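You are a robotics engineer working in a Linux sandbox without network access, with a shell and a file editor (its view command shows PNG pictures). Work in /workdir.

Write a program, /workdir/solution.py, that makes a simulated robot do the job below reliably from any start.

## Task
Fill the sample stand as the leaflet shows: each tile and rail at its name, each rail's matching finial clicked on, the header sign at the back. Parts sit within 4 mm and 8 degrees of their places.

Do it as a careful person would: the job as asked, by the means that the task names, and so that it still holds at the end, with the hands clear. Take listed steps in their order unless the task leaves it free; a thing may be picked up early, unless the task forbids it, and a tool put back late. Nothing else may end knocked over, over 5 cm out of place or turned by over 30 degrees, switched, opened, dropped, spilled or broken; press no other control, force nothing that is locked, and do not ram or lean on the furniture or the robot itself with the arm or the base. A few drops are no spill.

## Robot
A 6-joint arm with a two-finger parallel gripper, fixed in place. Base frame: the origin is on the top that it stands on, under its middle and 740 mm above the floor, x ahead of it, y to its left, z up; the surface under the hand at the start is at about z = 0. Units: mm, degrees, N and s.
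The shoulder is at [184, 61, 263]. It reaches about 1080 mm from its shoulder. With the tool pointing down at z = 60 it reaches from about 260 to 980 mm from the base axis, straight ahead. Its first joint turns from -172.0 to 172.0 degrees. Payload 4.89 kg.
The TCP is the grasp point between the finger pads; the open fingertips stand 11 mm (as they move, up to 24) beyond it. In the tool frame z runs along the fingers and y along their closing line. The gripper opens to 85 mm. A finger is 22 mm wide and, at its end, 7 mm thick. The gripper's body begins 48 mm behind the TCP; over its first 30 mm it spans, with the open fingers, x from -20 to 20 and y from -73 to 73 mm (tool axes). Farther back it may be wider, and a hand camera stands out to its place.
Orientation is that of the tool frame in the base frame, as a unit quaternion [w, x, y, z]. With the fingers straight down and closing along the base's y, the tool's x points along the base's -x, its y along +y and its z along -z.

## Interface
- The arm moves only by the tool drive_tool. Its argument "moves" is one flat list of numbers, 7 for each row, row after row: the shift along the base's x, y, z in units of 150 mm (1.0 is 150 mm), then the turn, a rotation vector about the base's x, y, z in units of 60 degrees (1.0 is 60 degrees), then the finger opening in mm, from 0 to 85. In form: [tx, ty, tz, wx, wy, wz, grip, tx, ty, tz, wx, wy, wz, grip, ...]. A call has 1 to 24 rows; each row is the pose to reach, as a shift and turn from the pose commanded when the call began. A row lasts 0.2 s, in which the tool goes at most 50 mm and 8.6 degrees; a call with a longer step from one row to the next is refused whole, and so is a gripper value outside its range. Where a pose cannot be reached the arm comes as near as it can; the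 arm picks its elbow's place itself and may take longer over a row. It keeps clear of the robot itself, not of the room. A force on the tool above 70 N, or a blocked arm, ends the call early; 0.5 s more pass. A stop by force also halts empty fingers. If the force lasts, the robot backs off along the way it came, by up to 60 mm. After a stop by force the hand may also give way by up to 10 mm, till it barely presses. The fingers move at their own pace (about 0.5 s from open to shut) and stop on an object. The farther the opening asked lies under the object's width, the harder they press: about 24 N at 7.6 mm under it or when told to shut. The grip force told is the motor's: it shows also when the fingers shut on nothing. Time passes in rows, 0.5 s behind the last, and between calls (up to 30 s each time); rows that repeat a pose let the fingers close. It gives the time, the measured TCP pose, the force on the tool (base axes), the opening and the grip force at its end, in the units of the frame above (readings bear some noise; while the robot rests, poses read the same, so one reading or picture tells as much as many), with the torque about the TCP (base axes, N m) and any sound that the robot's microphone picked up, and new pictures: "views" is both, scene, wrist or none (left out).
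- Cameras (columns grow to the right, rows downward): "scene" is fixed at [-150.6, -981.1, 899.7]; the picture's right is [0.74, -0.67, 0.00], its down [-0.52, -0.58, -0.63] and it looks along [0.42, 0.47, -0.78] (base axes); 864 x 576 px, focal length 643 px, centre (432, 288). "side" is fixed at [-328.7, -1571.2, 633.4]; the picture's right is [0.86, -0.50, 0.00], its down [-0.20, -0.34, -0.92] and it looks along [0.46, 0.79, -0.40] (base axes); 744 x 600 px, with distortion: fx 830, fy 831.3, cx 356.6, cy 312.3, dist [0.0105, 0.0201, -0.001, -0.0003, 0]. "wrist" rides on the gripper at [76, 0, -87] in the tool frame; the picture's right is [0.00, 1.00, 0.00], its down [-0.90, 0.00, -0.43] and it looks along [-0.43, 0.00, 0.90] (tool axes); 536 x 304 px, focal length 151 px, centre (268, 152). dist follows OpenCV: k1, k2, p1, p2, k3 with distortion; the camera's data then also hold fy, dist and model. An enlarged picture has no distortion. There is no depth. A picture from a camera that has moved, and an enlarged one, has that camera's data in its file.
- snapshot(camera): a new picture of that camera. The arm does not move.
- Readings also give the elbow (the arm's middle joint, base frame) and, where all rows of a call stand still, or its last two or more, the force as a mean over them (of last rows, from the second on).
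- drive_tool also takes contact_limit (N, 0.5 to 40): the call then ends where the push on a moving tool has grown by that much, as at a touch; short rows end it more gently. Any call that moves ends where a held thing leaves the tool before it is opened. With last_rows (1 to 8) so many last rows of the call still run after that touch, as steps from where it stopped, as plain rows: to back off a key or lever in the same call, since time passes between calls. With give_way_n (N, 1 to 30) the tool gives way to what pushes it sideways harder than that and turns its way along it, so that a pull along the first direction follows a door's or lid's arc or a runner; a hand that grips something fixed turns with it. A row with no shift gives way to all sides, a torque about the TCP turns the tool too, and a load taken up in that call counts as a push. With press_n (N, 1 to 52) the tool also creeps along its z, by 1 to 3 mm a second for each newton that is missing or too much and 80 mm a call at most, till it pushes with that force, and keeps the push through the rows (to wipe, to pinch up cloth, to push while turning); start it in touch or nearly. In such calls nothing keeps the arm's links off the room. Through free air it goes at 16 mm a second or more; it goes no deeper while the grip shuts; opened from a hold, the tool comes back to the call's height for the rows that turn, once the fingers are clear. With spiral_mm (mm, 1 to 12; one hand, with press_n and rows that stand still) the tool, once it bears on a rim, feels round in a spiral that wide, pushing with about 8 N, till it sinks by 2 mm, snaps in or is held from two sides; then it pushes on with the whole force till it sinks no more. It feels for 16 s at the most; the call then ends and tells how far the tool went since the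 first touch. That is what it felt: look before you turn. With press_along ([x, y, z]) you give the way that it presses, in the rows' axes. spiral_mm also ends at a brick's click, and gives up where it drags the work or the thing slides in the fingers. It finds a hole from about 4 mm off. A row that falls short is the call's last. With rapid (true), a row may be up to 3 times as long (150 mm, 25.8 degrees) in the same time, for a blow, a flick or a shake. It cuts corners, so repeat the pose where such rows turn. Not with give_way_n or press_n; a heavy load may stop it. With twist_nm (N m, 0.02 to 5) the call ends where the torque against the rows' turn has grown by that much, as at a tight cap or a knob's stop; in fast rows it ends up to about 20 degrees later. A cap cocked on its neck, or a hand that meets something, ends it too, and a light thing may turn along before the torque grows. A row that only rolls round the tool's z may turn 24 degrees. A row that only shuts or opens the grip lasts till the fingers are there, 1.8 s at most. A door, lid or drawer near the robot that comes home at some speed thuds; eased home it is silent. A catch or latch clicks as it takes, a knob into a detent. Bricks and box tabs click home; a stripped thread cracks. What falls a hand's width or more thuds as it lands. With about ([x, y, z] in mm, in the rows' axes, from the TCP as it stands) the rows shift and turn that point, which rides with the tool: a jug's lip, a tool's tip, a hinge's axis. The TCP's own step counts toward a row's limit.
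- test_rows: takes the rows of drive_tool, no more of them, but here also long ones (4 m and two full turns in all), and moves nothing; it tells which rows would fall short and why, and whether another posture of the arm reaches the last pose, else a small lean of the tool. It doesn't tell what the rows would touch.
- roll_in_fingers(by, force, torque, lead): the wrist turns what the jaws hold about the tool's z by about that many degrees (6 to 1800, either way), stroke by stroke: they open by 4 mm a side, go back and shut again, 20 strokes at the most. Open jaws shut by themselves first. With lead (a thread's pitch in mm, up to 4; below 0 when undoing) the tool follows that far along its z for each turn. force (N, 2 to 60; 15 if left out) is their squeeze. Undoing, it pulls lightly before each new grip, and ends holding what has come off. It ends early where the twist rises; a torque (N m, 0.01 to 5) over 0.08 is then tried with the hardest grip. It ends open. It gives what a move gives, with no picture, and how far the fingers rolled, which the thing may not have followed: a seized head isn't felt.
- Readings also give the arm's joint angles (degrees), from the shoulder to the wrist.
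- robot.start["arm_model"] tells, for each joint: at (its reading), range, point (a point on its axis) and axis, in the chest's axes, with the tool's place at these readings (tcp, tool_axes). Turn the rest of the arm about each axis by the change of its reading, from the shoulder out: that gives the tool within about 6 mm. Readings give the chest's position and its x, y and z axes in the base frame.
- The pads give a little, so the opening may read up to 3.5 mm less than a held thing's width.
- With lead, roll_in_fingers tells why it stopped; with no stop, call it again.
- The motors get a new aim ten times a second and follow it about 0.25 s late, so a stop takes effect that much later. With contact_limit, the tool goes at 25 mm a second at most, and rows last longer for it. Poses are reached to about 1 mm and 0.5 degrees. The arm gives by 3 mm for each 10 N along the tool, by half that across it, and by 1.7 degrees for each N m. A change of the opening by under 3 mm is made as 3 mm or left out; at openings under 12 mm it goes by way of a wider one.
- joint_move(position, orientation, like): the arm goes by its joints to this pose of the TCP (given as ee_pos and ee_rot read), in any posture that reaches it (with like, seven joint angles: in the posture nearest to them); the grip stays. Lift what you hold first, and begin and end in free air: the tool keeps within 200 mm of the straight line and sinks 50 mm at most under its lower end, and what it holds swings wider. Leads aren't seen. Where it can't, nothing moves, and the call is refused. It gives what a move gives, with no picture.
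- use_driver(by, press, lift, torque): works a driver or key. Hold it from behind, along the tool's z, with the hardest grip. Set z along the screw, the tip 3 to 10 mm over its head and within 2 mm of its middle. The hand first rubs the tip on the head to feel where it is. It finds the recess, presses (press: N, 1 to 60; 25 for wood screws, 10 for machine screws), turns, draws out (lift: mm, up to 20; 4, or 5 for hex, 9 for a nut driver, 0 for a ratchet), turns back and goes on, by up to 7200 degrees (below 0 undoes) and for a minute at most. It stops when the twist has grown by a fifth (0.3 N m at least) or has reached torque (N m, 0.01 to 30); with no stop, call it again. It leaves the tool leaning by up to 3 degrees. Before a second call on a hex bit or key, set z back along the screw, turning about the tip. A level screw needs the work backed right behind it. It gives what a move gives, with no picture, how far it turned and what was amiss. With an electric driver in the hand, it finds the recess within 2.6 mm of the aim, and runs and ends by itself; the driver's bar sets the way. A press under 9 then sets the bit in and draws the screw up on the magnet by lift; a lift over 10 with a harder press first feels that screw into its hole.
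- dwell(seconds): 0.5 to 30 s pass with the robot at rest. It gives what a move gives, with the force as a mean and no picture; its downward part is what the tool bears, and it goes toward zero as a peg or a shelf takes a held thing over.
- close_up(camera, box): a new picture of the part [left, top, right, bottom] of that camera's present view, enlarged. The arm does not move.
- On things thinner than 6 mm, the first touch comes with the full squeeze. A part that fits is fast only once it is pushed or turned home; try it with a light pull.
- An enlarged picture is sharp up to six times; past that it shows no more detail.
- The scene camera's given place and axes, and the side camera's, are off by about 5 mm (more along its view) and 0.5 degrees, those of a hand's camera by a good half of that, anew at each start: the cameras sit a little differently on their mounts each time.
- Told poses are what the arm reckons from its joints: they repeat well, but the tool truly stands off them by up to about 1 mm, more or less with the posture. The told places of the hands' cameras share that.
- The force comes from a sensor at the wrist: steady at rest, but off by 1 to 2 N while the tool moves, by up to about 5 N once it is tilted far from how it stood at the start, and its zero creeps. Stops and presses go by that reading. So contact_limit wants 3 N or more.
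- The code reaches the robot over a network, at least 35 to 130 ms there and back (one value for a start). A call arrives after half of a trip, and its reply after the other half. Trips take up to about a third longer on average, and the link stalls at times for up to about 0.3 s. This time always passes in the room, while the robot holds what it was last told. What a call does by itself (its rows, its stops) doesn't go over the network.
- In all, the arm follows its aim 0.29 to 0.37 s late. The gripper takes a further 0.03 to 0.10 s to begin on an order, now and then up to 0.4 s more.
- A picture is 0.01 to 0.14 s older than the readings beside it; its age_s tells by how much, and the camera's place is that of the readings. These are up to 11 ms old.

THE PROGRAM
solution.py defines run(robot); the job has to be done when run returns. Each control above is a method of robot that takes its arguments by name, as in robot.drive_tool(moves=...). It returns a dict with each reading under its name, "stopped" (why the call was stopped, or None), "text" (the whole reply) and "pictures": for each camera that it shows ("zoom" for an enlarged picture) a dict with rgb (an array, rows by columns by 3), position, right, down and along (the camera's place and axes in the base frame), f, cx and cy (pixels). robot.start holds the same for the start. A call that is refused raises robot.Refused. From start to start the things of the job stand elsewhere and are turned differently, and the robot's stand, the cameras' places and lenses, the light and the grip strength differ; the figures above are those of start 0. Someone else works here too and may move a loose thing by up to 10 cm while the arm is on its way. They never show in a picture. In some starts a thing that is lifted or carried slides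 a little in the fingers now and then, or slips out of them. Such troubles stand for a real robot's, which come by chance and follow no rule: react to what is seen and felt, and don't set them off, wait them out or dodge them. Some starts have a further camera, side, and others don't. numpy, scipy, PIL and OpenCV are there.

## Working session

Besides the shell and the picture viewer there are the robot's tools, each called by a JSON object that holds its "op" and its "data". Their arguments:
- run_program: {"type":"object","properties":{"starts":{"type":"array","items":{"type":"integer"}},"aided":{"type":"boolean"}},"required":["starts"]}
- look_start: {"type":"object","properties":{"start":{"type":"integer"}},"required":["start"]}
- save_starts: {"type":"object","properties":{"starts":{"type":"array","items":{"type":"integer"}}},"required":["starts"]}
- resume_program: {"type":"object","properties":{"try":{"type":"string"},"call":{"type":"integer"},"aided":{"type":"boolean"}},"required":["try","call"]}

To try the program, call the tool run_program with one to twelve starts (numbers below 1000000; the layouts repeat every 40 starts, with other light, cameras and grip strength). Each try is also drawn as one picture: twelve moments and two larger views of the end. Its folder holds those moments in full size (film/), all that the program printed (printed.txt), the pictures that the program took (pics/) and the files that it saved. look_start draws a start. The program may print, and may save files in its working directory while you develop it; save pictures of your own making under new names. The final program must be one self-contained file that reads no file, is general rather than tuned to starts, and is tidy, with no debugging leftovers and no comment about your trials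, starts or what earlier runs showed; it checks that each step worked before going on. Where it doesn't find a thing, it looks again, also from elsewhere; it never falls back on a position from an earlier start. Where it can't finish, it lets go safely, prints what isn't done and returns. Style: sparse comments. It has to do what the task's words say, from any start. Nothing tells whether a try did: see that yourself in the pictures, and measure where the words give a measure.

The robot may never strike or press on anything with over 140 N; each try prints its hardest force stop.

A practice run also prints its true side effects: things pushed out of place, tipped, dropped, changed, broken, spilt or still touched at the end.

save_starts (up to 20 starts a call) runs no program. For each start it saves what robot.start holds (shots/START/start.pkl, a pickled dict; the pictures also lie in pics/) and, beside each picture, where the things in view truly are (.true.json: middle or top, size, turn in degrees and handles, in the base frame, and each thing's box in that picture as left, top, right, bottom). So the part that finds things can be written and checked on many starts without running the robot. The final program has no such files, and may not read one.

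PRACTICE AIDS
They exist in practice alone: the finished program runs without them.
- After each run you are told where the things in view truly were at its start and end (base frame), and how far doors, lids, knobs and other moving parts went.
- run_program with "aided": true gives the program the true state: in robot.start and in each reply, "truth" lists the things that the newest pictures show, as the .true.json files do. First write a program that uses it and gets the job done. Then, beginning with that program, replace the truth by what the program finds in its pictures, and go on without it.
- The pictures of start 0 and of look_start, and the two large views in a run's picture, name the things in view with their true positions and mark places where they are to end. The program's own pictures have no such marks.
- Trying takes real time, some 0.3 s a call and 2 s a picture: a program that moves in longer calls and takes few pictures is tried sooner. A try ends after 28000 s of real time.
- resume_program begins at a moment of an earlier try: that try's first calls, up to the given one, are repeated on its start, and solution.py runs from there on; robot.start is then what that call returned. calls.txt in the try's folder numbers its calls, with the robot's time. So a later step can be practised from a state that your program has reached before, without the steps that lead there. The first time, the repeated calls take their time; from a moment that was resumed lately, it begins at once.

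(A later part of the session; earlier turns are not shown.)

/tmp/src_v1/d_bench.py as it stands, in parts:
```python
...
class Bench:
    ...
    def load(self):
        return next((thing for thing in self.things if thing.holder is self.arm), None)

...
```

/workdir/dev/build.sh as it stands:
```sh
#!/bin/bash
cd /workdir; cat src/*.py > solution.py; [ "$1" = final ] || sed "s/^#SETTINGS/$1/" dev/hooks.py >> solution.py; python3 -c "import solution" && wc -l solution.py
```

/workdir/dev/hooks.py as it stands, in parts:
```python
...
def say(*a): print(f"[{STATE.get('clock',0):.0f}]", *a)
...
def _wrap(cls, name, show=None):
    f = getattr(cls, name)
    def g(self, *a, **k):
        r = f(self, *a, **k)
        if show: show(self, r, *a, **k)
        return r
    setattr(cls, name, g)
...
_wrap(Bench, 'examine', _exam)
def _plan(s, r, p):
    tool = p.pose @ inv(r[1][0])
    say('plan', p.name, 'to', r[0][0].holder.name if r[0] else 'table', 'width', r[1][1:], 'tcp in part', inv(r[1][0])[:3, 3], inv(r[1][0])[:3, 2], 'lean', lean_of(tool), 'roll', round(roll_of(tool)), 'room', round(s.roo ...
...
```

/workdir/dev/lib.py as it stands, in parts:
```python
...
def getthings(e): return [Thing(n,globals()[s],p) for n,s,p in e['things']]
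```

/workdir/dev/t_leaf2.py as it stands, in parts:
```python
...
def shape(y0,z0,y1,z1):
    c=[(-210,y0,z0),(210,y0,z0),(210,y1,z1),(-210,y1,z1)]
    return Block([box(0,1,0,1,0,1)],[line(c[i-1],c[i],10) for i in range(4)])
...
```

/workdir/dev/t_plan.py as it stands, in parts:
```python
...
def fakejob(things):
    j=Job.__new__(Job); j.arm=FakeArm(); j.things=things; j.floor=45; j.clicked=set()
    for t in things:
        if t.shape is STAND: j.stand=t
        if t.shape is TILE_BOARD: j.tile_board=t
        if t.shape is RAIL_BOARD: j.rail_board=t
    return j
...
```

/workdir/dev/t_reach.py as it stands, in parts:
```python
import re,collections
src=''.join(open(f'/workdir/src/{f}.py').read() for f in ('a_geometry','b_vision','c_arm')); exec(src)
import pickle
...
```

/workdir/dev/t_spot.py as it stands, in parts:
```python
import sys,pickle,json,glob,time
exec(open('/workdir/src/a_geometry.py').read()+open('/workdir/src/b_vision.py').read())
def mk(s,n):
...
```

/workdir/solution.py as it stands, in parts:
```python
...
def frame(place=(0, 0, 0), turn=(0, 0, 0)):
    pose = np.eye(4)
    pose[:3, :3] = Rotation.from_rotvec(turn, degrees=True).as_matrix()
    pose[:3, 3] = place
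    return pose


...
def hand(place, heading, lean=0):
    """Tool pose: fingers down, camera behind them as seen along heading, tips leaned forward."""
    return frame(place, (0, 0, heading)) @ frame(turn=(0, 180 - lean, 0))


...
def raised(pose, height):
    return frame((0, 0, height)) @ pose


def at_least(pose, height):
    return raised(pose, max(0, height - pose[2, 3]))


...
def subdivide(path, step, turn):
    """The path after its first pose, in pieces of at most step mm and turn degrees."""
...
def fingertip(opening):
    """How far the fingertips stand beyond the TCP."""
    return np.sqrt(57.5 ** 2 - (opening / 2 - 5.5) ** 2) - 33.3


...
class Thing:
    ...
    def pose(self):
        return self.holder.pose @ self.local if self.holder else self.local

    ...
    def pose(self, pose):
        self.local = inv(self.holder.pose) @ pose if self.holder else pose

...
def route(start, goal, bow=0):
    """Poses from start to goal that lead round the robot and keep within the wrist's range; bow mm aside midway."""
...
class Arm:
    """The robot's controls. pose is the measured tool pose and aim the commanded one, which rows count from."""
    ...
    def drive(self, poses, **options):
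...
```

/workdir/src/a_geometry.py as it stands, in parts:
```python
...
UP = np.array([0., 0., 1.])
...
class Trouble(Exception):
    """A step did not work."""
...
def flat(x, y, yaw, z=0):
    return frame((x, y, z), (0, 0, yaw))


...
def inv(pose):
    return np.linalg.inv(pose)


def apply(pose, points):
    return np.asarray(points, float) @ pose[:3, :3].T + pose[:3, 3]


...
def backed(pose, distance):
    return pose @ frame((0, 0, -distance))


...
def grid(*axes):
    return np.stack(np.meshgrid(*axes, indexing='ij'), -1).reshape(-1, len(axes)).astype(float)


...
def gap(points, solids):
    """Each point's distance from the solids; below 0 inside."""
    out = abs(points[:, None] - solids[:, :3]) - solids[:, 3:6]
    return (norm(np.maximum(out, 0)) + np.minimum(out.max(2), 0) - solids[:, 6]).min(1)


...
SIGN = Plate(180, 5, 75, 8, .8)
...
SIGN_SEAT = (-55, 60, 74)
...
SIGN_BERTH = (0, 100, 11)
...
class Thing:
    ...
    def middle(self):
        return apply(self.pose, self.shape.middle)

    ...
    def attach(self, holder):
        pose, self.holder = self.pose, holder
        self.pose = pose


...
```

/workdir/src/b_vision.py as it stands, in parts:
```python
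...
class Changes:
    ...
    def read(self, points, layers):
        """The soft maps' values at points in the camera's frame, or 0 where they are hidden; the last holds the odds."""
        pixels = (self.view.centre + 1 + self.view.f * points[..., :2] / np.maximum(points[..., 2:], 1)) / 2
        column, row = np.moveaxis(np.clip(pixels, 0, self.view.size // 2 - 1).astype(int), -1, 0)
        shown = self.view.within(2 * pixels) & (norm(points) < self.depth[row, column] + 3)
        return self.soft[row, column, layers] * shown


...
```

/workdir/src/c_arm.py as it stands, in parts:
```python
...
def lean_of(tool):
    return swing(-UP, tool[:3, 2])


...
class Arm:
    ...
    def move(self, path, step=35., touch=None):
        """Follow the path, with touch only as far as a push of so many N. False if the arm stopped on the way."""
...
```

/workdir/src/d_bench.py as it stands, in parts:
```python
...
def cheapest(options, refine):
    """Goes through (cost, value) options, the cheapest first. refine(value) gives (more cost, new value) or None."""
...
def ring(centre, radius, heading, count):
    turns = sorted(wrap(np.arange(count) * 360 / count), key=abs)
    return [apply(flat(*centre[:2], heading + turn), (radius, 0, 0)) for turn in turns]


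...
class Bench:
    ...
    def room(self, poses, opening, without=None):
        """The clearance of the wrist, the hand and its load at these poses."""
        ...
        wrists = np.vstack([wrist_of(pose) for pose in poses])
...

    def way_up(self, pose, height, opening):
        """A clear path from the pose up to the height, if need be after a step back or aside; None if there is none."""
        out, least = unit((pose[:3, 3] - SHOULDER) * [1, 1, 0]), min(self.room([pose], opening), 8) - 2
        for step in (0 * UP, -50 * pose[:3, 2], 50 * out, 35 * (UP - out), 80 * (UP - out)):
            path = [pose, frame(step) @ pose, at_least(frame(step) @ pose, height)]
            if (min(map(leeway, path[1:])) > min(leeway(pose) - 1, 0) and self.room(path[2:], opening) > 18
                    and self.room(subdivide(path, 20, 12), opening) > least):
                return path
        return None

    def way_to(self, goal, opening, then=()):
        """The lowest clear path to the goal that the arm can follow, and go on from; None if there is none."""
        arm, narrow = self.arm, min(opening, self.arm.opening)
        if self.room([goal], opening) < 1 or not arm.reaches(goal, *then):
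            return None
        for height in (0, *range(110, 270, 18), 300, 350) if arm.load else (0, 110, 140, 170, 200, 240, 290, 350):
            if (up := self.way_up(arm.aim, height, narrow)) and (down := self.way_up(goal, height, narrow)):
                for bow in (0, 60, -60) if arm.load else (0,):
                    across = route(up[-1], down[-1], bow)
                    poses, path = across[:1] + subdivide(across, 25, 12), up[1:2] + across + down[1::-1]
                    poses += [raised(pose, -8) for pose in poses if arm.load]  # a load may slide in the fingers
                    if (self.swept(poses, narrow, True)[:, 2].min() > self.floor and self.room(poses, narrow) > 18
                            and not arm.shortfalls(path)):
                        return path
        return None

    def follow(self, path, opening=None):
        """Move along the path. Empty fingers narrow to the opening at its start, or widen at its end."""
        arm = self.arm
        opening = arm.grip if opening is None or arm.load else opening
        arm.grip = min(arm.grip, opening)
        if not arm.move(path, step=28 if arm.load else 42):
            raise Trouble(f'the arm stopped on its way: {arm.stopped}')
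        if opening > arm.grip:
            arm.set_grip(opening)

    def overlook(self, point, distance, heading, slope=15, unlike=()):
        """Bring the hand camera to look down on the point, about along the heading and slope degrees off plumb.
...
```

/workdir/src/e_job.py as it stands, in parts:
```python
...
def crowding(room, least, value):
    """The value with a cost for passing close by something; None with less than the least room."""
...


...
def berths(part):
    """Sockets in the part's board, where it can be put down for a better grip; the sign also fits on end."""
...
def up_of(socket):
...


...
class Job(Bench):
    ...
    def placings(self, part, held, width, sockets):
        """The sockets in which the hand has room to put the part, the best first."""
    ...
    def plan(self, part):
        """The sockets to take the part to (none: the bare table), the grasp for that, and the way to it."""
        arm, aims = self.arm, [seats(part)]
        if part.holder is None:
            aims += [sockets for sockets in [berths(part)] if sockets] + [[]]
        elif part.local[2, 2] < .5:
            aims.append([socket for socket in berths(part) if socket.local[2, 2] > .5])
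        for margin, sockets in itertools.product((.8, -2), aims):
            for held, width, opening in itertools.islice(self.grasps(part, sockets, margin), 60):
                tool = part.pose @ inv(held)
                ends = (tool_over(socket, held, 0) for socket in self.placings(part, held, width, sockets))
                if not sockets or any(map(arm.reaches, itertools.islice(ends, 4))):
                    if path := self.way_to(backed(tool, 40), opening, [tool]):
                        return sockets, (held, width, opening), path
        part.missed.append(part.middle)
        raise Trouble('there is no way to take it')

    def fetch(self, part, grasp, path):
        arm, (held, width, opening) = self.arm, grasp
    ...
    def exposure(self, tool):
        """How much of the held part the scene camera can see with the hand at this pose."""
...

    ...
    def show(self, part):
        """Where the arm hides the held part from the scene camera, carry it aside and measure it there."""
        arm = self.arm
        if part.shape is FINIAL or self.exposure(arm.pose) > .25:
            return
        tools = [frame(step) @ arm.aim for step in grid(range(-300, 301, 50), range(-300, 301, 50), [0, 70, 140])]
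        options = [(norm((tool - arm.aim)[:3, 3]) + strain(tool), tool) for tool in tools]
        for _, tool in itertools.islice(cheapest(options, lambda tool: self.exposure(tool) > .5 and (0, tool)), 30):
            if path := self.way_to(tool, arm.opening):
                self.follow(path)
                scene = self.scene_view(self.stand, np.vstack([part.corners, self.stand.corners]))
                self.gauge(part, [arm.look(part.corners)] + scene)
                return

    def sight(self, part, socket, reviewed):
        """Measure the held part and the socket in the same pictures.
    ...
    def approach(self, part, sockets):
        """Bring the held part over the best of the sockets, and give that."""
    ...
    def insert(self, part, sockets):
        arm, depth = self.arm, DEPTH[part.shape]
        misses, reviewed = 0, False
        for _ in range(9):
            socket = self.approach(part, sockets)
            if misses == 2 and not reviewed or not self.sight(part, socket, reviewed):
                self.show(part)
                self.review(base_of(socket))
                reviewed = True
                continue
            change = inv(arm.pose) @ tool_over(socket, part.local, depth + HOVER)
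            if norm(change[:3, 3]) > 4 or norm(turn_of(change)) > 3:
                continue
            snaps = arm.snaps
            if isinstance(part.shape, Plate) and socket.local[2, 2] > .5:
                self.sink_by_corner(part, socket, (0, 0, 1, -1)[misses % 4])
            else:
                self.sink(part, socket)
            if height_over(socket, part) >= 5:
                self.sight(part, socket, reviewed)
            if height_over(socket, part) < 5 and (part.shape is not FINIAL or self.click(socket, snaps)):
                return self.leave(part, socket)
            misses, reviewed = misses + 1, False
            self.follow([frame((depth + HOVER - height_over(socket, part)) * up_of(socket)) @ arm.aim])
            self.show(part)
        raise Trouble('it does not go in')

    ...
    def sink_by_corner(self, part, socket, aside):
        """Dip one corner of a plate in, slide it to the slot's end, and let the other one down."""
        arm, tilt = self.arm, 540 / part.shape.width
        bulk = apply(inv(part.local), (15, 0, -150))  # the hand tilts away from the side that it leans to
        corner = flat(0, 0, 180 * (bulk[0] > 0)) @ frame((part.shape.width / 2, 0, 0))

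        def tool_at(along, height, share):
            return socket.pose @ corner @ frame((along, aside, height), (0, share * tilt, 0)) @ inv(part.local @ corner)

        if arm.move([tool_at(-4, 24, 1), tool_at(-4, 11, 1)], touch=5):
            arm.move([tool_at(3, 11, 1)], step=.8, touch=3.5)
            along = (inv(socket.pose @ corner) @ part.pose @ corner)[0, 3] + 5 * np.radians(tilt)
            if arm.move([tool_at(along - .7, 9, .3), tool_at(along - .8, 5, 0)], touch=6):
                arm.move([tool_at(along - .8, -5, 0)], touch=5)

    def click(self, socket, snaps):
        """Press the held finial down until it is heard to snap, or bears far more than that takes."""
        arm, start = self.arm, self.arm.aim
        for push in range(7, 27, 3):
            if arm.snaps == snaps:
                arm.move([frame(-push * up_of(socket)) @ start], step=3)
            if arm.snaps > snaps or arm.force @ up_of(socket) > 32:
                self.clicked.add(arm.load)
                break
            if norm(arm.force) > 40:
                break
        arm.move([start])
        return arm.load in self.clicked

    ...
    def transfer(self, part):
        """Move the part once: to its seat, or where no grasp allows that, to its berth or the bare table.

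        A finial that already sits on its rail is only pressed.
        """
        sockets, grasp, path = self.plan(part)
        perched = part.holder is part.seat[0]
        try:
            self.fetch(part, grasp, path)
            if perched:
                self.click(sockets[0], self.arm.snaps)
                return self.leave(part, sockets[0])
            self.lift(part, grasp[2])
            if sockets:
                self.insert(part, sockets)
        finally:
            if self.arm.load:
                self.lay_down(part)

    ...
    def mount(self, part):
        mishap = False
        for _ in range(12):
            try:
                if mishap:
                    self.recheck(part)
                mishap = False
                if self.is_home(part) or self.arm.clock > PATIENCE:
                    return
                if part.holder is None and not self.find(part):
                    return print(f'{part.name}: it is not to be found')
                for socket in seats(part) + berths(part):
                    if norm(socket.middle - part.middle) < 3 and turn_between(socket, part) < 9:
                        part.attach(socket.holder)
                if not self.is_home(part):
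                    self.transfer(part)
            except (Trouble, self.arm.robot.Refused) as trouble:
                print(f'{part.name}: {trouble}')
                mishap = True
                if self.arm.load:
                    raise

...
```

```bash
cd /workdir; cat > dev/sub.py <<'E'
def sub(f,old,new):
    s=open(f).read(); assert s.count(old)==1,(f,s.count(old),old[:60]); open(f,'w').write(s.replace(old,new))
def between(f,a,b):
    s=open(f).read(); i=s.index(a); return s[i:s.index(b,i)]
A,B,C,D,J=['/workdir/src/'+n for n in ('a_geometry.py','b_vision.py','c_arm.py','d_bench.py','e_job.py')]
E
python3 - <<'E'
exec(open('/workdir/dev/sub.py').read())
sub(J,'''* up_of(socket)) @ arm.aim])
            self.show(part)
''','''* up_of(socket)) @ arm.aim])
''')
sub(J,'''        for _ in range(9):
            socket = self.approach(part, sockets)
            if misses == 2 and not reviewed or not self.sight(part, socket, reviewed):''','''        for _ in range(12):
            socket = self.approach(part, sockets)
            if (misses in (2, 4) and not reviewed) or not self.sight(part, socket, reviewed):''')
sub(J,"grid(range(-300, 301, 50), range(-300, 301, 50), [0, 70, 140])","grid(range(-420, 421, 60), range(-420, 421, 60), [0, 70, 140])")
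sub(J,"self.exposure(tool) > .5 and","self.exposure(tool) > .4 and")
sub(J,between(J,"        if arm.move([tool_at(-4, 24, 1)","    def click("),'''        def reached():
            return (inv(socket.pose @ corner) @ part.pose @ corner)[:3, 3]

        if not arm.move([tool_at(-4, 24, 1), tool_at(-4, 11, 1)], touch=5) and 14 < reached()[2] < 18:
            arm.move([tool_at(-4, 11, 1)], touch=8)
        if reached()[2] > 14:
            return
        arm.move([tool_at(3, max(reached()[2], 11), 1)], step=.8, touch=3.5)
        along = reached()[0] + 5 * np.radians(tilt)
        if arm.move([tool_at(along - .7, 9, .3), tool_at(along - .8, 5, 0)], touch=6):
            arm.move([tool_at(along - .8, -5, 0)], touch=5)

''')
E
dev/tr.sh 26:84 140 345 200 | head -24; dev/tr.sh 26:88 150 470 200 | head -40
```

```text
[141] HEARD thud F [ 0.06 0.29 -0.01]
header sign: it slipped out of the fingers (forced)
[149] sits header sign tile board False TRUE [823.0, -478.0, 8.0] yaw -180.0 tilt 98
[172] scan header sign 26 [ 809.56 -417.67 0. ] 110 TRUE [823.0, -478.0, 8.0] yaw -180.0 tilt 98 
[218] examine header sign 1.81 29 merit 0.87 sup 0.94 [ 823.17 -478.88 7.83] [ 0. -0.99 -0.15] TRUE [823.0, -478.0, 8.0] yaw -180.0 tilt 98
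header sign: there is no way to take it
[248] sits header sign tile board False TRUE [823.0, -478.0, 8.0] yaw -180.0 tilt 98
[271] scan header sign 33 [ 823.17 -478.88 0. ] 110 TRUE [823.0, -478.0, 8.0] yaw -180.0 tilt 98 
[316] examine header sign 1.83 36 merit 0.9 sup 0.92 [ 823.16 -478.74 7.86] [ 0. -0.99 -0.15] TRUE [823.0, -478.0, 8.0] yaw -180.0 tilt 98
header sign: there is no way to take it
[157] sits header sign stand False TRUE [621.0, -348.0, 93.0] yaw 178.0 tilt 90
[181] scan header sign 28 [ 619.72 -388.04 0. ] 110 TRUE [621.0, -348.0, 93.0] yaw 178.0 tilt 90 
[230] examine header sign 1.62 31 merit 0.69 sup 0.93 [ 620.58 -349.08 92.62] [0.03 1. 0. ] TRUE [621.0, -348.0, 93.0] yaw 178.0 tilt 90
[230] plan header sign to table width (75, 85) tcp in part [-12. 14.47 37.5 ] [-0. -1. -0.] lean [ 0.15 -0.08 0. ] roll -41 room 1.8
header sign: the fingers did not get hold of it
[277] sits header sign stand False TRUE [623.0, -369.0, 93.0] yaw 178.0 tilt 90
[301] scan header sign 36 [ 620.58 -349.08 0. ] 110 TRUE [623.0, -369.0, 93.0] yaw 178.0 tilt 90 
[349] examine header sign 1.27 39 merit 0.54 sup 0.73 [ 622.7 -369.57 93.02] [0.04 1. 0.01] TRUE [623.0, -369.0, 93.0] yaw 178.0 tilt 90
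[349] plan header sign to tile board width (75, 85) tcp in part [-15.16 3.16 37.5 ] [ 0.71 -0.71 -0. ] lean [ 2.32 45.06 -0. ] roll -25 room 6.0
[380] fetched header sign o 74.8
[391] sight header sign True over seat [-41.68 -0.14 -0.49] yaw -0.1 up [-0.36 0.17] 1.00 lean [-44.97 1.07 0. ] roll 53
[394] stop: 8: touch [ 817.4 -445.6 133.5] F [-2.7 0.7 -1.2] o 74.8
[396] stop: 6: touch [ 817.8 -446. 117.5] F [-2.8 1. 0.9] o 74.8
[396] sunk to 0.3
[404] sits header sign tile board True [ 0.04 -0.71 -0.06] yaw 0.5 up [-0.06 0. ] 1.00 TRUE [818.0, -448.0, 101.0] yaw 88.0 tilt 90
header sign: there is no way to take it
[408] sits header sign tile board True [ 0.04 -0.58 -0.11] yaw 0.4 up [-0.06 -0. ] 1.00 TRUE [818.0, -448.0, 101.0] yaw 88.0 tilt 90
header sign: there is no way to take it
[413] sits header sign tile board True [ 0.04 -0.6 -0.07] yaw 0.4 up [-0.06 0. ] 1.00 TRUE [818.0, -448.0, 101.0] yaw 88.0 tilt 90
header sign: there is no way to take it
[417] sits header sign tile board True [ 0.04 -0.67 -0.08] yaw 0.5 up [-0.06 0. ] 1.00 TRUE [818.0, -448.0, 101.0] yaw 88.0 tilt 90
header sign: there is no way to take it
[422] sits header sign tile board True [ 0.03 -0.77 -0.06] yaw 0.5 up [-0.04 0. ] 1.00 TRUE [818.0, -448.0, 101.0] yaw 88.0 tilt 90
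header sign: there is no way to take it
[430] located tile board True [ 819.3 -348.85 0. ] yaw 178.5 up [0. 0.] 1.00
[446] sits header sign tile board True [-0.05 0.37 0.17] yaw -0.1 up [ 0.08 -0.55] 1.00 TRUE [818.0, -448.0, 101.0] yaw 88.0 tilt 90
header sign: there is no way to take it
[456] sits header sign tile board True [ 0.08 -0.74 -0.16] yaw 0.5 up [-0.13 0. ] 1.00 TRUE [818.0, -448.0, 101.0] yaw 88.0 tilt 90
header sign: there is no way to take it
[461] sits header sign tile board True [ 0.06 -0.69 -0.13] yaw 0.5 up [-0.08 0. ] 1.00 TRUE [818.0, -448.0, 101.0] yaw 88.0 tilt 90
header sign: there is no way to take it
[465] sits header sign tile board True [ 0.05 -0.77 -0.1 ] yaw 0.5 up [-0.08 0. ] 1.00 TRUE [818.0, -448.0, 101.0] yaw 88.0 tilt 90
header sign: there is no way to take it
[465] plan yellow tile to stand width (8, 22) tcp in part [ 0. -0. 75.18] [-0. 0. -1.] lean [-0.09 -0.02 0. ] roll -30 room 25.0
```

```bash
cd /workdir; python3 - <<'E'
import glob,re,collections
C=collections.Counter(); n=0; starts=set(); per={}
for f in sorted(glob.glob('runs/0[0-2]*/trace.txt')):
    t=open(f).read()
    if 'plan header sign' not in t: continue
    s=f.split('start')[1].split('/')[0]
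    ev=[m for m in re.findall(r'^(\w+ \w+): (it slipped out of the fingers|it slid to the fingertips|it is not where it was|there is no way to take it)$',t,re.M)]
    per.setdefault(s,set()).update((a.split()[1],b[:12]) for a,b in ev)
for s,v in per.items():
    for e in v: C[e]+=1
print(len(per),sum(any('sli' in e[1] for e in v) for v in per.values()))
for k in sorted(C): print(k,C[k])
E
cat dev/t_plan.py | head -40
```

```text
53 19
('finial', 'it is not wh') 7
('finial', 'it slipped o') 8
('finial', 'there is no ') 1
('rail', 'it slid to t') 2
('rail', 'it slipped o') 5
('rail', 'there is no ') 3
('sign', 'it is not wh') 2
('sign', 'it slipped o') 4
('sign', 'there is no ') 3
('tile', 'it slid to t') 1
('tile', 'it slipped o') 7
exec(open('/workdir/dev/lib.py').read())
class FakeArm:
    load=None; opening=85; grip=85
    def __init__(s): s.aim=hand((450,-200,250),-90); s.lens=frame((76,0,-87))
    def reaches(s,*path): return strain(path[-1])<np.inf
    def shortfalls(s,path): return [i for i,p in enumerate(path) if leeway(p)<0]
def fakejob(things):
    j=Job.__new__(Job); j.arm=FakeArm(); j.things=things; j.floor=45; j.clicked=set()
    for t in things:
        if t.shape is STAND: j.stand=t
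        if t.shape is TILE_BOARD: j.tile_board=t
        if t.shape is RAIL_BOARD: j.rail_board=t
    return j
if __name__=='__main__':
  L=load('10:54'); th=getthings(L[60]); j=fakejob(th); by={t.name:t for t in th}
  def show(p):
    t0=time.time()
    try:
        so,(held,w,o),path=j.plan(p); tool=p.pose@inv(held)
        print(p.name,'->',so[0].holder.name if so else 'table',w,o,'tcp in part',inv(held)[:3,3],inv(held)[:3,2],'lean',lean_of(tool),'room',round(j.room([tool],w,p),1),round(time.time()-t0,1),'s')
    except Trouble as e: print(p.name,e,round(time.time()-t0,1),'s')
  def lying(p,x,y,yaw,tilt=90,z=None):
    p.holder=None; p.local=flat(x,y,yaw)@frame(turn=(tilt,0,0))@frame(-p.shape.middle); p.local=raised(p.local,-p.hull[:,2].min()+(z or 0))
  p=by['red tile']; p.seat=(j.stand,TILE_SEATS[4]); p.berth=(j.tile_board,TILE_BERTHS[0])
  for yaw in (0,90,180,270): lying(p,520,-100,yaw); show(p)
  lying(p,520,-180,0); show(p)
  p=by['header sign']; p.seat=(j.stand,SIGN_SEAT); p.berth=(j.tile_board,SIGN_BERTH)
  for yaw in (0,90): lying(p,620,-50,yaw); show(p)
  p.holder=j.tile_board; p.local=berths(p)[2].local; show(p)
  p.local=berths(p)[0].local; show(p)
  p=by['brass rail']; p.seat=(j.stand,RAIL_SEATS[2]); p.berth=(j.rail_board,RAIL_BERTHS[0])
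  for yaw in (0,90,180,270): lying(p,420,-120,yaw); show(p)
  j.things.remove(p)
  p=Thing('copper finial',FINIAL); p.seat=(by['copper rail'],FINIAL_SEAT); j.things.append(p)
  p.local=frame((326.6,-287,8.7),(0,53,0)); show(p)
  p.local=frame((420,-120,0)); show(p)
  lying(p,420,-120,30,86); show(p)
  p.local=frame((900,200,0)); show(p)
```

```bash
cd /workdir; awk '{print}' runs/026_start84/calls.txt | sed -n 1,3p | cut -c1-150; grep -n " 21[0-9]\.\| 218" runs/026_start84/calls.txt | cut -c1-110 | tail -5; grep -n " 40[3-9]\." runs/026_start88/calls.txt | cut -c1-110 | tail -3
cat src/*.py > solution.py; cat >> solution.py <<'E'

def run(robot):
    robot.start['pictures'] = {c: robot.snapshot(camera=c)['pictures'][c] for c in ('wrist', 'scene')}
    arm = Arm(robot)
    def truth():
        r = robot.snapshot(camera='scene')
        print([(t['name'], t['centre'], t['yaw'], t['tilt']) for t in r['truth'] if 'sign' in t['name'] or 'tile board' in t['name']], arm.pose[:3, 3].round(1), arm.force)
    truth()
    tool = hand((824, -480, 11 + fingertip(0)), -30)
    arm.grip = 0
    arm.move([at_least(arm.aim, 250)] + route(at_least(arm.aim, 250), raised(tool, 200)) + [raised(tool, 30)])
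    arm.move([raised(tool, -6)], touch=4)
    truth()
    for press, step in ((3, (0, -15, 0)), (6, (0, -15, 0)), (4, (-30, 0, 0))):
        arm.drive(subdivide([arm.aim, frame(step) @ arm.aim], 3, 5), press_n=press, press_along=[0, 0, -1])
        print(arm.stopped); truth()
    arm.move([raised(arm.aim, 60)])
    truth()
E
```

```text
1 17.8 s test_rows
2 17.8 s test_rows
3 22.7 s drive_tool
100:100 212.5 s drive_tool
101:101 217.6 s drive_tool
102:102 217.7 s close_up
170:170 408.4 s close_up
171:171 409.1 s test_rows
172:172 409.3 s test_rows
```

{"op": "resume_program", "data": {"try": "026_start84", "call": 102, "aided": true}}

```text
start 84: the program ran to its end; ended at 242 s after 16 calls; force stops 0; side effects: none; picture: runs/028_start84/film.png
truly, at the start (base frame, mm): sample stand middle [516.0, -320.0, 45.0], turned -177.0 degrees; blue enamel tile middle [777.0, -305.0, 47.0], turned 180.0 degrees; red enamel tile middle [873.0, -365.0, 47.0], turned 180.0 degrees; cream enamel tile middle [777.0, -245.0, 47.0], turned 180.0 degrees; green enamel tile middle [873.0, -245.0, 47.0], turned 180.0 degrees; black enamel tile middle [777.0, -365.0, 47.0], turned 180.0 degrees; yellow enamel tile middle [873.0, -305.0, 47.0], turned 180.0 degrees; header sign middle [825.0, -420.0, 49.0], turned 180.0 degrees; brass rail sample middle [230.0, -370.0, 56.0], turned -180.0 degrees; copper rail sample middle [175.0, -370.0, 56.0], turned -180.0 degrees; nickel rail sample middle [285.0, -370.0, 56.0], turned -180.0 degrees; brass finial middle [46.0, -319.0, 16.0], turned -7.0 degrees; copper finial middle [344.0, -169.0, 16.0], turned -118.0 degrees; nickel finial middle [224.0, -253.0, 25.0], turned -84.0 degrees; stand leaflet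 middle [232.0, -559.0, 133.0], turned -176.0 degrees; rail board middle [230.0, -320.0, 15.0], turned 180.0 degrees
truly, at the end (base frame, mm): sample stand middle [516.0, -320.0, 45.0], turned -177.0 degrees; blue enamel tile middle [777.0, -305.0, 47.0], turned -180.0 degrees; red enamel tile middle [873.0, -365.0, 47.0], turned -180.0 degrees; cream enamel tile middle [777.0, -245.0, 47.0], turned -180.0 degrees; green enamel tile middle [873.0, -245.0, 47.0], turned -180.0 degrees; black enamel tile middle [777.0, -365.0, 47.0], turned -180.0 degrees; yellow enamel tile middle [873.0, -305.0, 47.0], turned -180.0 degrees; header sign middle [823.0, -478.0, 8.0], turned -180.0 degrees; brass rail sample middle [230.0, -370.0, 56.0], turned -180.0 degrees; copper rail sample middle [175.0, -370.0, 56.0], turned -180.0 degrees; nickel rail sample middle [285.0, -370.0, 56.0], turned -180.0 degrees; brass finial middle [46.0, -319.0, 16.0], turned -7.0 degrees; copper finial middle [344.0, -169.0, 16.0], turned -118.0 degrees; nickel finial middle [224.0, -253.0, 25.0], turned -84.0 degrees; tile board middle [825.0, -320.0, 14.0], turned -180.0 degrees
[('header sign', [823.0, -478.0, 8.0], -180.0, 98), ('tile board', [825.0, -320.0, 14.0], -180.0, 0)] [ 816.5 -478.   182.6] [-0.4  0.   0.2]
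[('header sign', [823.0, -478.0, 8.0], -180.0, 98), ('tile board', [825.0, -320.0, 14.0], -180.0, 0)] [ 822.9 -479.7  113.7] [-0.3 -0.2  0.3]
None
[('header sign', [823.0, -478.0, 8.0], -180.0, 98), ('tile board', [825.0, -320.0, 14.0], -180.0, 0)] [ 822.4 -494.2  108. ] [0.  0.3 0.6]
None
[('header sign', [823.0, -478.0, 8.0], -180.0, 98), ('tile board', [825.0, -320.0, 14.0], -180.0, 0)] [ 822.9 -508.9   95.3] [-0.2  0.2  0.5]
None
[('header sign', [823.0, -478.0, 8.0], -180.0, 98), ('tile board', [825.0, -320.0, 14.0], -180.0, 0)] [ 793.2 -509.9   78.5] [0.  0.  0.6]
[('header sign', [823.0, -478.0, 8.0], -180.0, 98), ('tile board', [825.0, -320.0, 14.0], -180.0, 0)] [ 792.6 -509.2  138.4] [-0.1  0.1 -0.2]
```

```bash
cd /workdir; cat runs/028_start84/calls.txt | tail -16 | head -9; python3 - <<'E'
s=open('solution.py').read()
s=s.replace("""    arm.move([at_least(arm.aim, 250)] + route(at_least(arm.aim, 250), raised(tool, 200)) + [raised(tool, 30)])
    arm.move([raised(tool, -6)], touch=4)
""","""    arm.move(route(arm.aim, raised(tool, 120)) + [raised(tool, 30)])
    print(arm.stopped, arm.pose[:3, 3])
    arm.move([raised(tool, -6)], touch=4)
    print(arm.stopped, arm.pose[:3, 3])
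""")
open('solution.py','w').write(s)
E
```

```text
103 217.8 s snapshot
104 217.8 s snapshot
105 217.9 s snapshot
106 223.0 s drive_tool
107 226.5 s drive_tool
108 230.0 s drive_tool
109 233.5 s drive_tool
110 233.6 s snapshot
111 235.5 s drive_tool
```

{"op": "resume_program", "data": {"try": "026_start84", "call": 102, "aided": true}}

```text
start 84: the program ran to its end; ended at 238 s after 15 calls; force stops 0; side effects: none; picture: runs/029_start84/film.png
truly, at the start (base frame, mm): sample stand middle [516.0, -320.0, 45.0], turned -177.0 degrees; blue enamel tile middle [777.0, -305.0, 47.0], turned 180.0 degrees; red enamel tile middle [873.0, -365.0, 47.0], turned 180.0 degrees; cream enamel tile middle [777.0, -245.0, 47.0], turned 180.0 degrees; green enamel tile middle [873.0, -245.0, 47.0], turned 180.0 degrees; black enamel tile middle [777.0, -365.0, 47.0], turned 180.0 degrees; yellow enamel tile middle [873.0, -305.0, 47.0], turned 180.0 degrees; header sign middle [825.0, -420.0, 49.0], turned 180.0 degrees; brass rail sample middle [230.0, -370.0, 56.0], turned -180.0 degrees; copper rail sample middle [175.0, -370.0, 56.0], turned -180.0 degrees; nickel rail sample middle [285.0, -370.0, 56.0], turned -180.0 degrees; brass finial middle [46.0, -319.0, 16.0], turned -7.0 degrees; copper finial middle [344.0, -169.0, 16.0], turned -118.0 degrees; nickel finial middle [224.0, -253.0, 25.0], turned -84.0 degrees; stand leaflet middle [232.0, -559.0, 133.0], turned -176.0 degrees; rail board middle [230.0, -320.0, 15.0], turned 180.0 degrees
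truly, at the end (base frame, mm): sample stand middle [516.0, -320.0, 45.0], turned -177.0 degrees; blue enamel tile middle [777.0, -305.0, 47.0], turned -180.0 degrees; red enamel tile middle [873.0, -365.0, 47.0], turned -180.0 degrees; cream enamel tile middle [777.0, -245.0, 47.0], turned -180.0 degrees; green enamel tile middle [873.0, -245.0, 47.0], turned -180.0 degrees; black enamel tile middle [777.0, -365.0, 47.0], turned -180.0 degrees; yellow enamel tile middle [873.0, -305.0, 47.0], turned -180.0 degrees; header sign middle [794.0, -494.0, 3.0], turned -180.0 degrees; brass rail sample middle [230.0, -370.0, 56.0], turned -180.0 degrees; copper rail sample middle [175.0, -370.0, 56.0], turned -180.0 degrees; nickel rail sample middle [285.0, -370.0, 56.0], turned -180.0 degrees; brass finial middle [46.0, -319.0, 16.0], turned -7.0 degrees; copper finial middle [344.0, -169.0, 16.0], turned -118.0 degrees; nickel finial middle [224.0, -253.0, 25.0], turned -84.0 degrees; tile board middle [825.0, -320.0, 14.0], turned -180.0 degrees
[('header sign', [823.0, -478.0, 8.0], -180.0, 98), ('tile board', [825.0, -320.0, 14.0], -180.0, 0)] [ 816.7 -478.1  182.7] [-0.4  0.   0.2]
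None [ 823.2 -480.4   65.3]
stopped in row 9: the force on the tool changed by as much as was asked; the commanded pose now lies on the row's line, as far along as the tool got [ 824.  -479.8   35.7]
[('header sign', [823.0, -478.0, 7.0], -180.0, 98), ('tile board', [825.0, -320.0, 14.0], -180.0, 0)] [ 824.  -479.8   35.7] [ 0.5 -0.4  1.3]
None
[('header sign', [823.0, -485.0, 7.0], -180.0, 97), ('tile board', [825.0, -320.0, 14.0], -180.0, 0)] [ 823.9 -495.    34.1] [0.6 0.9 2.3]
None
[('header sign', [824.0, -493.0, 2.0], -180.0, 90), ('tile board', [825.0, -320.0, 14.0], -180.0, 0)] [ 824.5 -510.    29.6] [-1.   3.5  7.5]
None
[('header sign', [794.0, -494.0, 2.0], -180.0, 90), ('tile board', [825.0, -320.0, 14.0], -180.0, 0)] [ 795.1 -510.3   29.7] [2.1 0.3 4.5]
[('header sign', [794.0, -494.0, 3.0], -180.0, 90), ('tile board', [825.0, -320.0, 14.0], -180.0, 0)] [ 794.3 -509.6   88. ] [-0.1  0.2  0.4]
```

```bash
cd /workdir; python3 - <<'E'
exec(open('/workdir/dev/sub.py').read())
sub(J,'''        """The sockets to take the part to (none: the bare table), the grasp for that, and the way to it."""
''','''        """The sockets to take the part to (none: the bare table), the grasp for that, and the way to it; or None."""
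''')
sub(J,'''            aims.append([socket for socket in berths(part) if socket.local[2, 2] > .5])
''','''            aims += [[socket for socket in berths(part) if socket.local[:3, 2] @ top > .5]
                     for top in (UP, -part.local[:3, 2])]
''')
sub(J,'''        part.missed.append(part.middle)
        raise Trouble('there is no way to take it')

''','''        return None

    def drag(self, part):
        """Press the shut fingers on a loose part that lies too cramped to be taken, and draw it toward open table."""
        arm, top, options = self.arm, part.middle + part.shape.thickness / 2 * UP, []

        def clearance(step):
            return min(gap(apply(inv(thing.pose), part.hull + step), thing.shape.solids).min()
                       for thing in self.things if thing is not part)

        for step in ring((0, 0), 50, 0, 16):
            if part.holder is None and min(clearance(.2 * step), clearance(.6 * step)) > min(clearance(0), 5) - 1.5:
                gain = 5 * min(clearance(step), 45)
                for heading, lean in itertools.product(range(0, 360, 30), (-30, 0, 30)):
                    ends = [backed(hand(place, heading, lean), fingertip(0)) for place in (top, top + step)]
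                    options.append((sum(map(strain, ends)) - gain, ends))
        choices = cheapest(options, lambda ends: crowding(self.room(ends, 0, part), 1, ends))
        for _, (start, end) in itertools.islice(choices, 30):
            if path := self.way_to(raised(start, 25), 0, [start, end]):
                self.follow(path, 0)
                arm.move([raised(start, -4)], touch=4)
                if -3 < (arm.pose - start)[2, 3] < 8:
                    step = (end - start)[:3, 3]
                    arm.drive(subdivide([arm.aim, frame(step) @ arm.aim], 2.2, 5), press_n=5, press_along=[0, 0, -1])
                    part.pose = frame(step) @ part.pose
                return self.follow([raised(arm.aim, 30)])
        raise Trouble('there is no way to take it')

''')
sub(J,'''        sockets, grasp, path = self.plan(part)
        perched''','''        if not (plan := self.plan(part)):
            part.missed.append(part.middle)
            return self.drag(part)
        sockets, grasp, path = plan
        perched''')
s=open('dev/hooks.py').read()
s=s.replace("def _plan(s, r, p):\n","_wrap(Job, 'drag', lambda s, r, p: say('DRAGGED', p.name, p.middle, s.arm.pose[:3, 3]))\ndef _plan(s, r, p):\n    if not r: return say('no plan', p.name)\n")
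open('dev/hooks.py','w').write(s)
E
cat > /tmp/q.py <<'E'
exec(open('/workdir/dev/t_plan.py').read().split("if __name__")[0])
def show(j,p):
    t0=time.time(); r=j.plan(p)
    if not r: return print(p.name,'no plan',round(time.time()-t0,1))
    so,(held,w,o),path=r; tool=p.pose@inv(held)
    print(p.name,'->',(so[0].holder.name,so[0].local[:3,2]) if so else 'table',w,o,'tcp in part',inv(held)[:3,3],inv(held)[:3,2],'lean',lean_of(tool),'room',round(j.room([tool],w,p),1),round(time.time()-t0,1),'s')
    return r
L=load('26:88'); th=getthings(L[45]); j=fakejob(th); p=[t for t in th if t.shape is SIGN][0]
p.seat=(j.stand,SIGN_SEAT); p.berth=(j.tile_board,SIGN_BERTH); p.attach(j.tile_board); print(p.local[:3,2],p.pose[:3,2])
for k in range(3):
    so,(held,w,o),path=show(j,p)
    s=next(j.placings(p,held,w,so)); p.holder,p.local=s.holder,s.local
    if s.holder is j.stand: break
L=load('26:84'); th=getthings(L[29]); j=fakejob(th); p=[t for t in th if t.shape is SIGN][0]; p.pose=L[29]['fits'][-1][2]
p.seat=(j.stand,SIGN_SEAT); p.berth=(j.tile_board,SIGN_BERTH); show(j,p)
def follow(path,o=None): j.arm.aim=j.arm.pose=path[-1]
j.follow=follow; j.arm.move=lambda path,**k: follow([raised(path[-1],4)]); j.arm.drive=lambda ps,**k: (print(len(ps),ps[0][:3,3],ps[-1][:3,3],lean_of(ps[0])),follow(ps))
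t0=time.time(); j.drag(p); print(p.middle,time.time()-t0)
p.pose=raised(flat(*p.middle[:2],180)@frame(turn=(-90,0,0))@frame(-SIGN.middle),2.5); print(p.pose[:3,2]); show(j,p)
E
python3 /tmp/q.py
```

```text
Traceback (most recent call last):
  File "/tmp/q.py", line 8, in <module>
    L=load('26:88'); th=getthings(L[45]); j=fakejob(th); p=[t for t in th if t.shape is SIGN][0]
                                                           ~~~~~~~~~~~~~~~~~~~~~~~~~~~~~~~~~~^^^
IndexError: list index out of range
```

```bash
cd /workdir; sed -i "s/th=getthings(L\[45\]); j=fakejob(th); p=\[t for t in th if t.shape is SIGN\]\[0\]/th=getthings(L[45]); p=[Thing(n,SIGN,q) for n,s,q,m in L[45]['fits'] if s=='SIGN'][0]; th.append(p); j=fakejob(th)/" /tmp/q.py; python3 /tmp/q.py
```

```text
[-1.  0.  0.] [ 1.   -0.02  0.  ]
header sign -> ('tile board', array([1., 0., 0.])) 5 19 tcp in part [-93.12   0.    37.5 ] [1. 0. 0.] lean [ 0.22 -0.08  0.  ] room 25.0 0.2 s
header sign -> ('stand', array([0., 0., 1.])) 5 19 tcp in part [-9.99  0.   73.99] [ 0.71 -0.   -0.71] lean [ -1.21 -45.     0.  ] room 23.9 0.1 s
header sign no plan 8.2
23 [ 822.34 -480.89   34.27] [ 804.03 -525.07   34.27] [-0. -0.  0.]
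[ 804.03 -525.07    7.83] 0.2855563163757324
[-0. -1.  0.]
header sign -> ('tile board', array([0., 0., 1.])) 75 85 tcp in part [ 21.74 -16.86  37.5 ] [-0.5   0.87 -0.  ] lean [  0. -30.   0.] room 1.3 2.0 s
```

```bash
cd /workdir; dev/build.sh "DROPS = ['sign','sign','tile','rail']; PATIENCE = 3200"
```

```text
2135 solution.py
```

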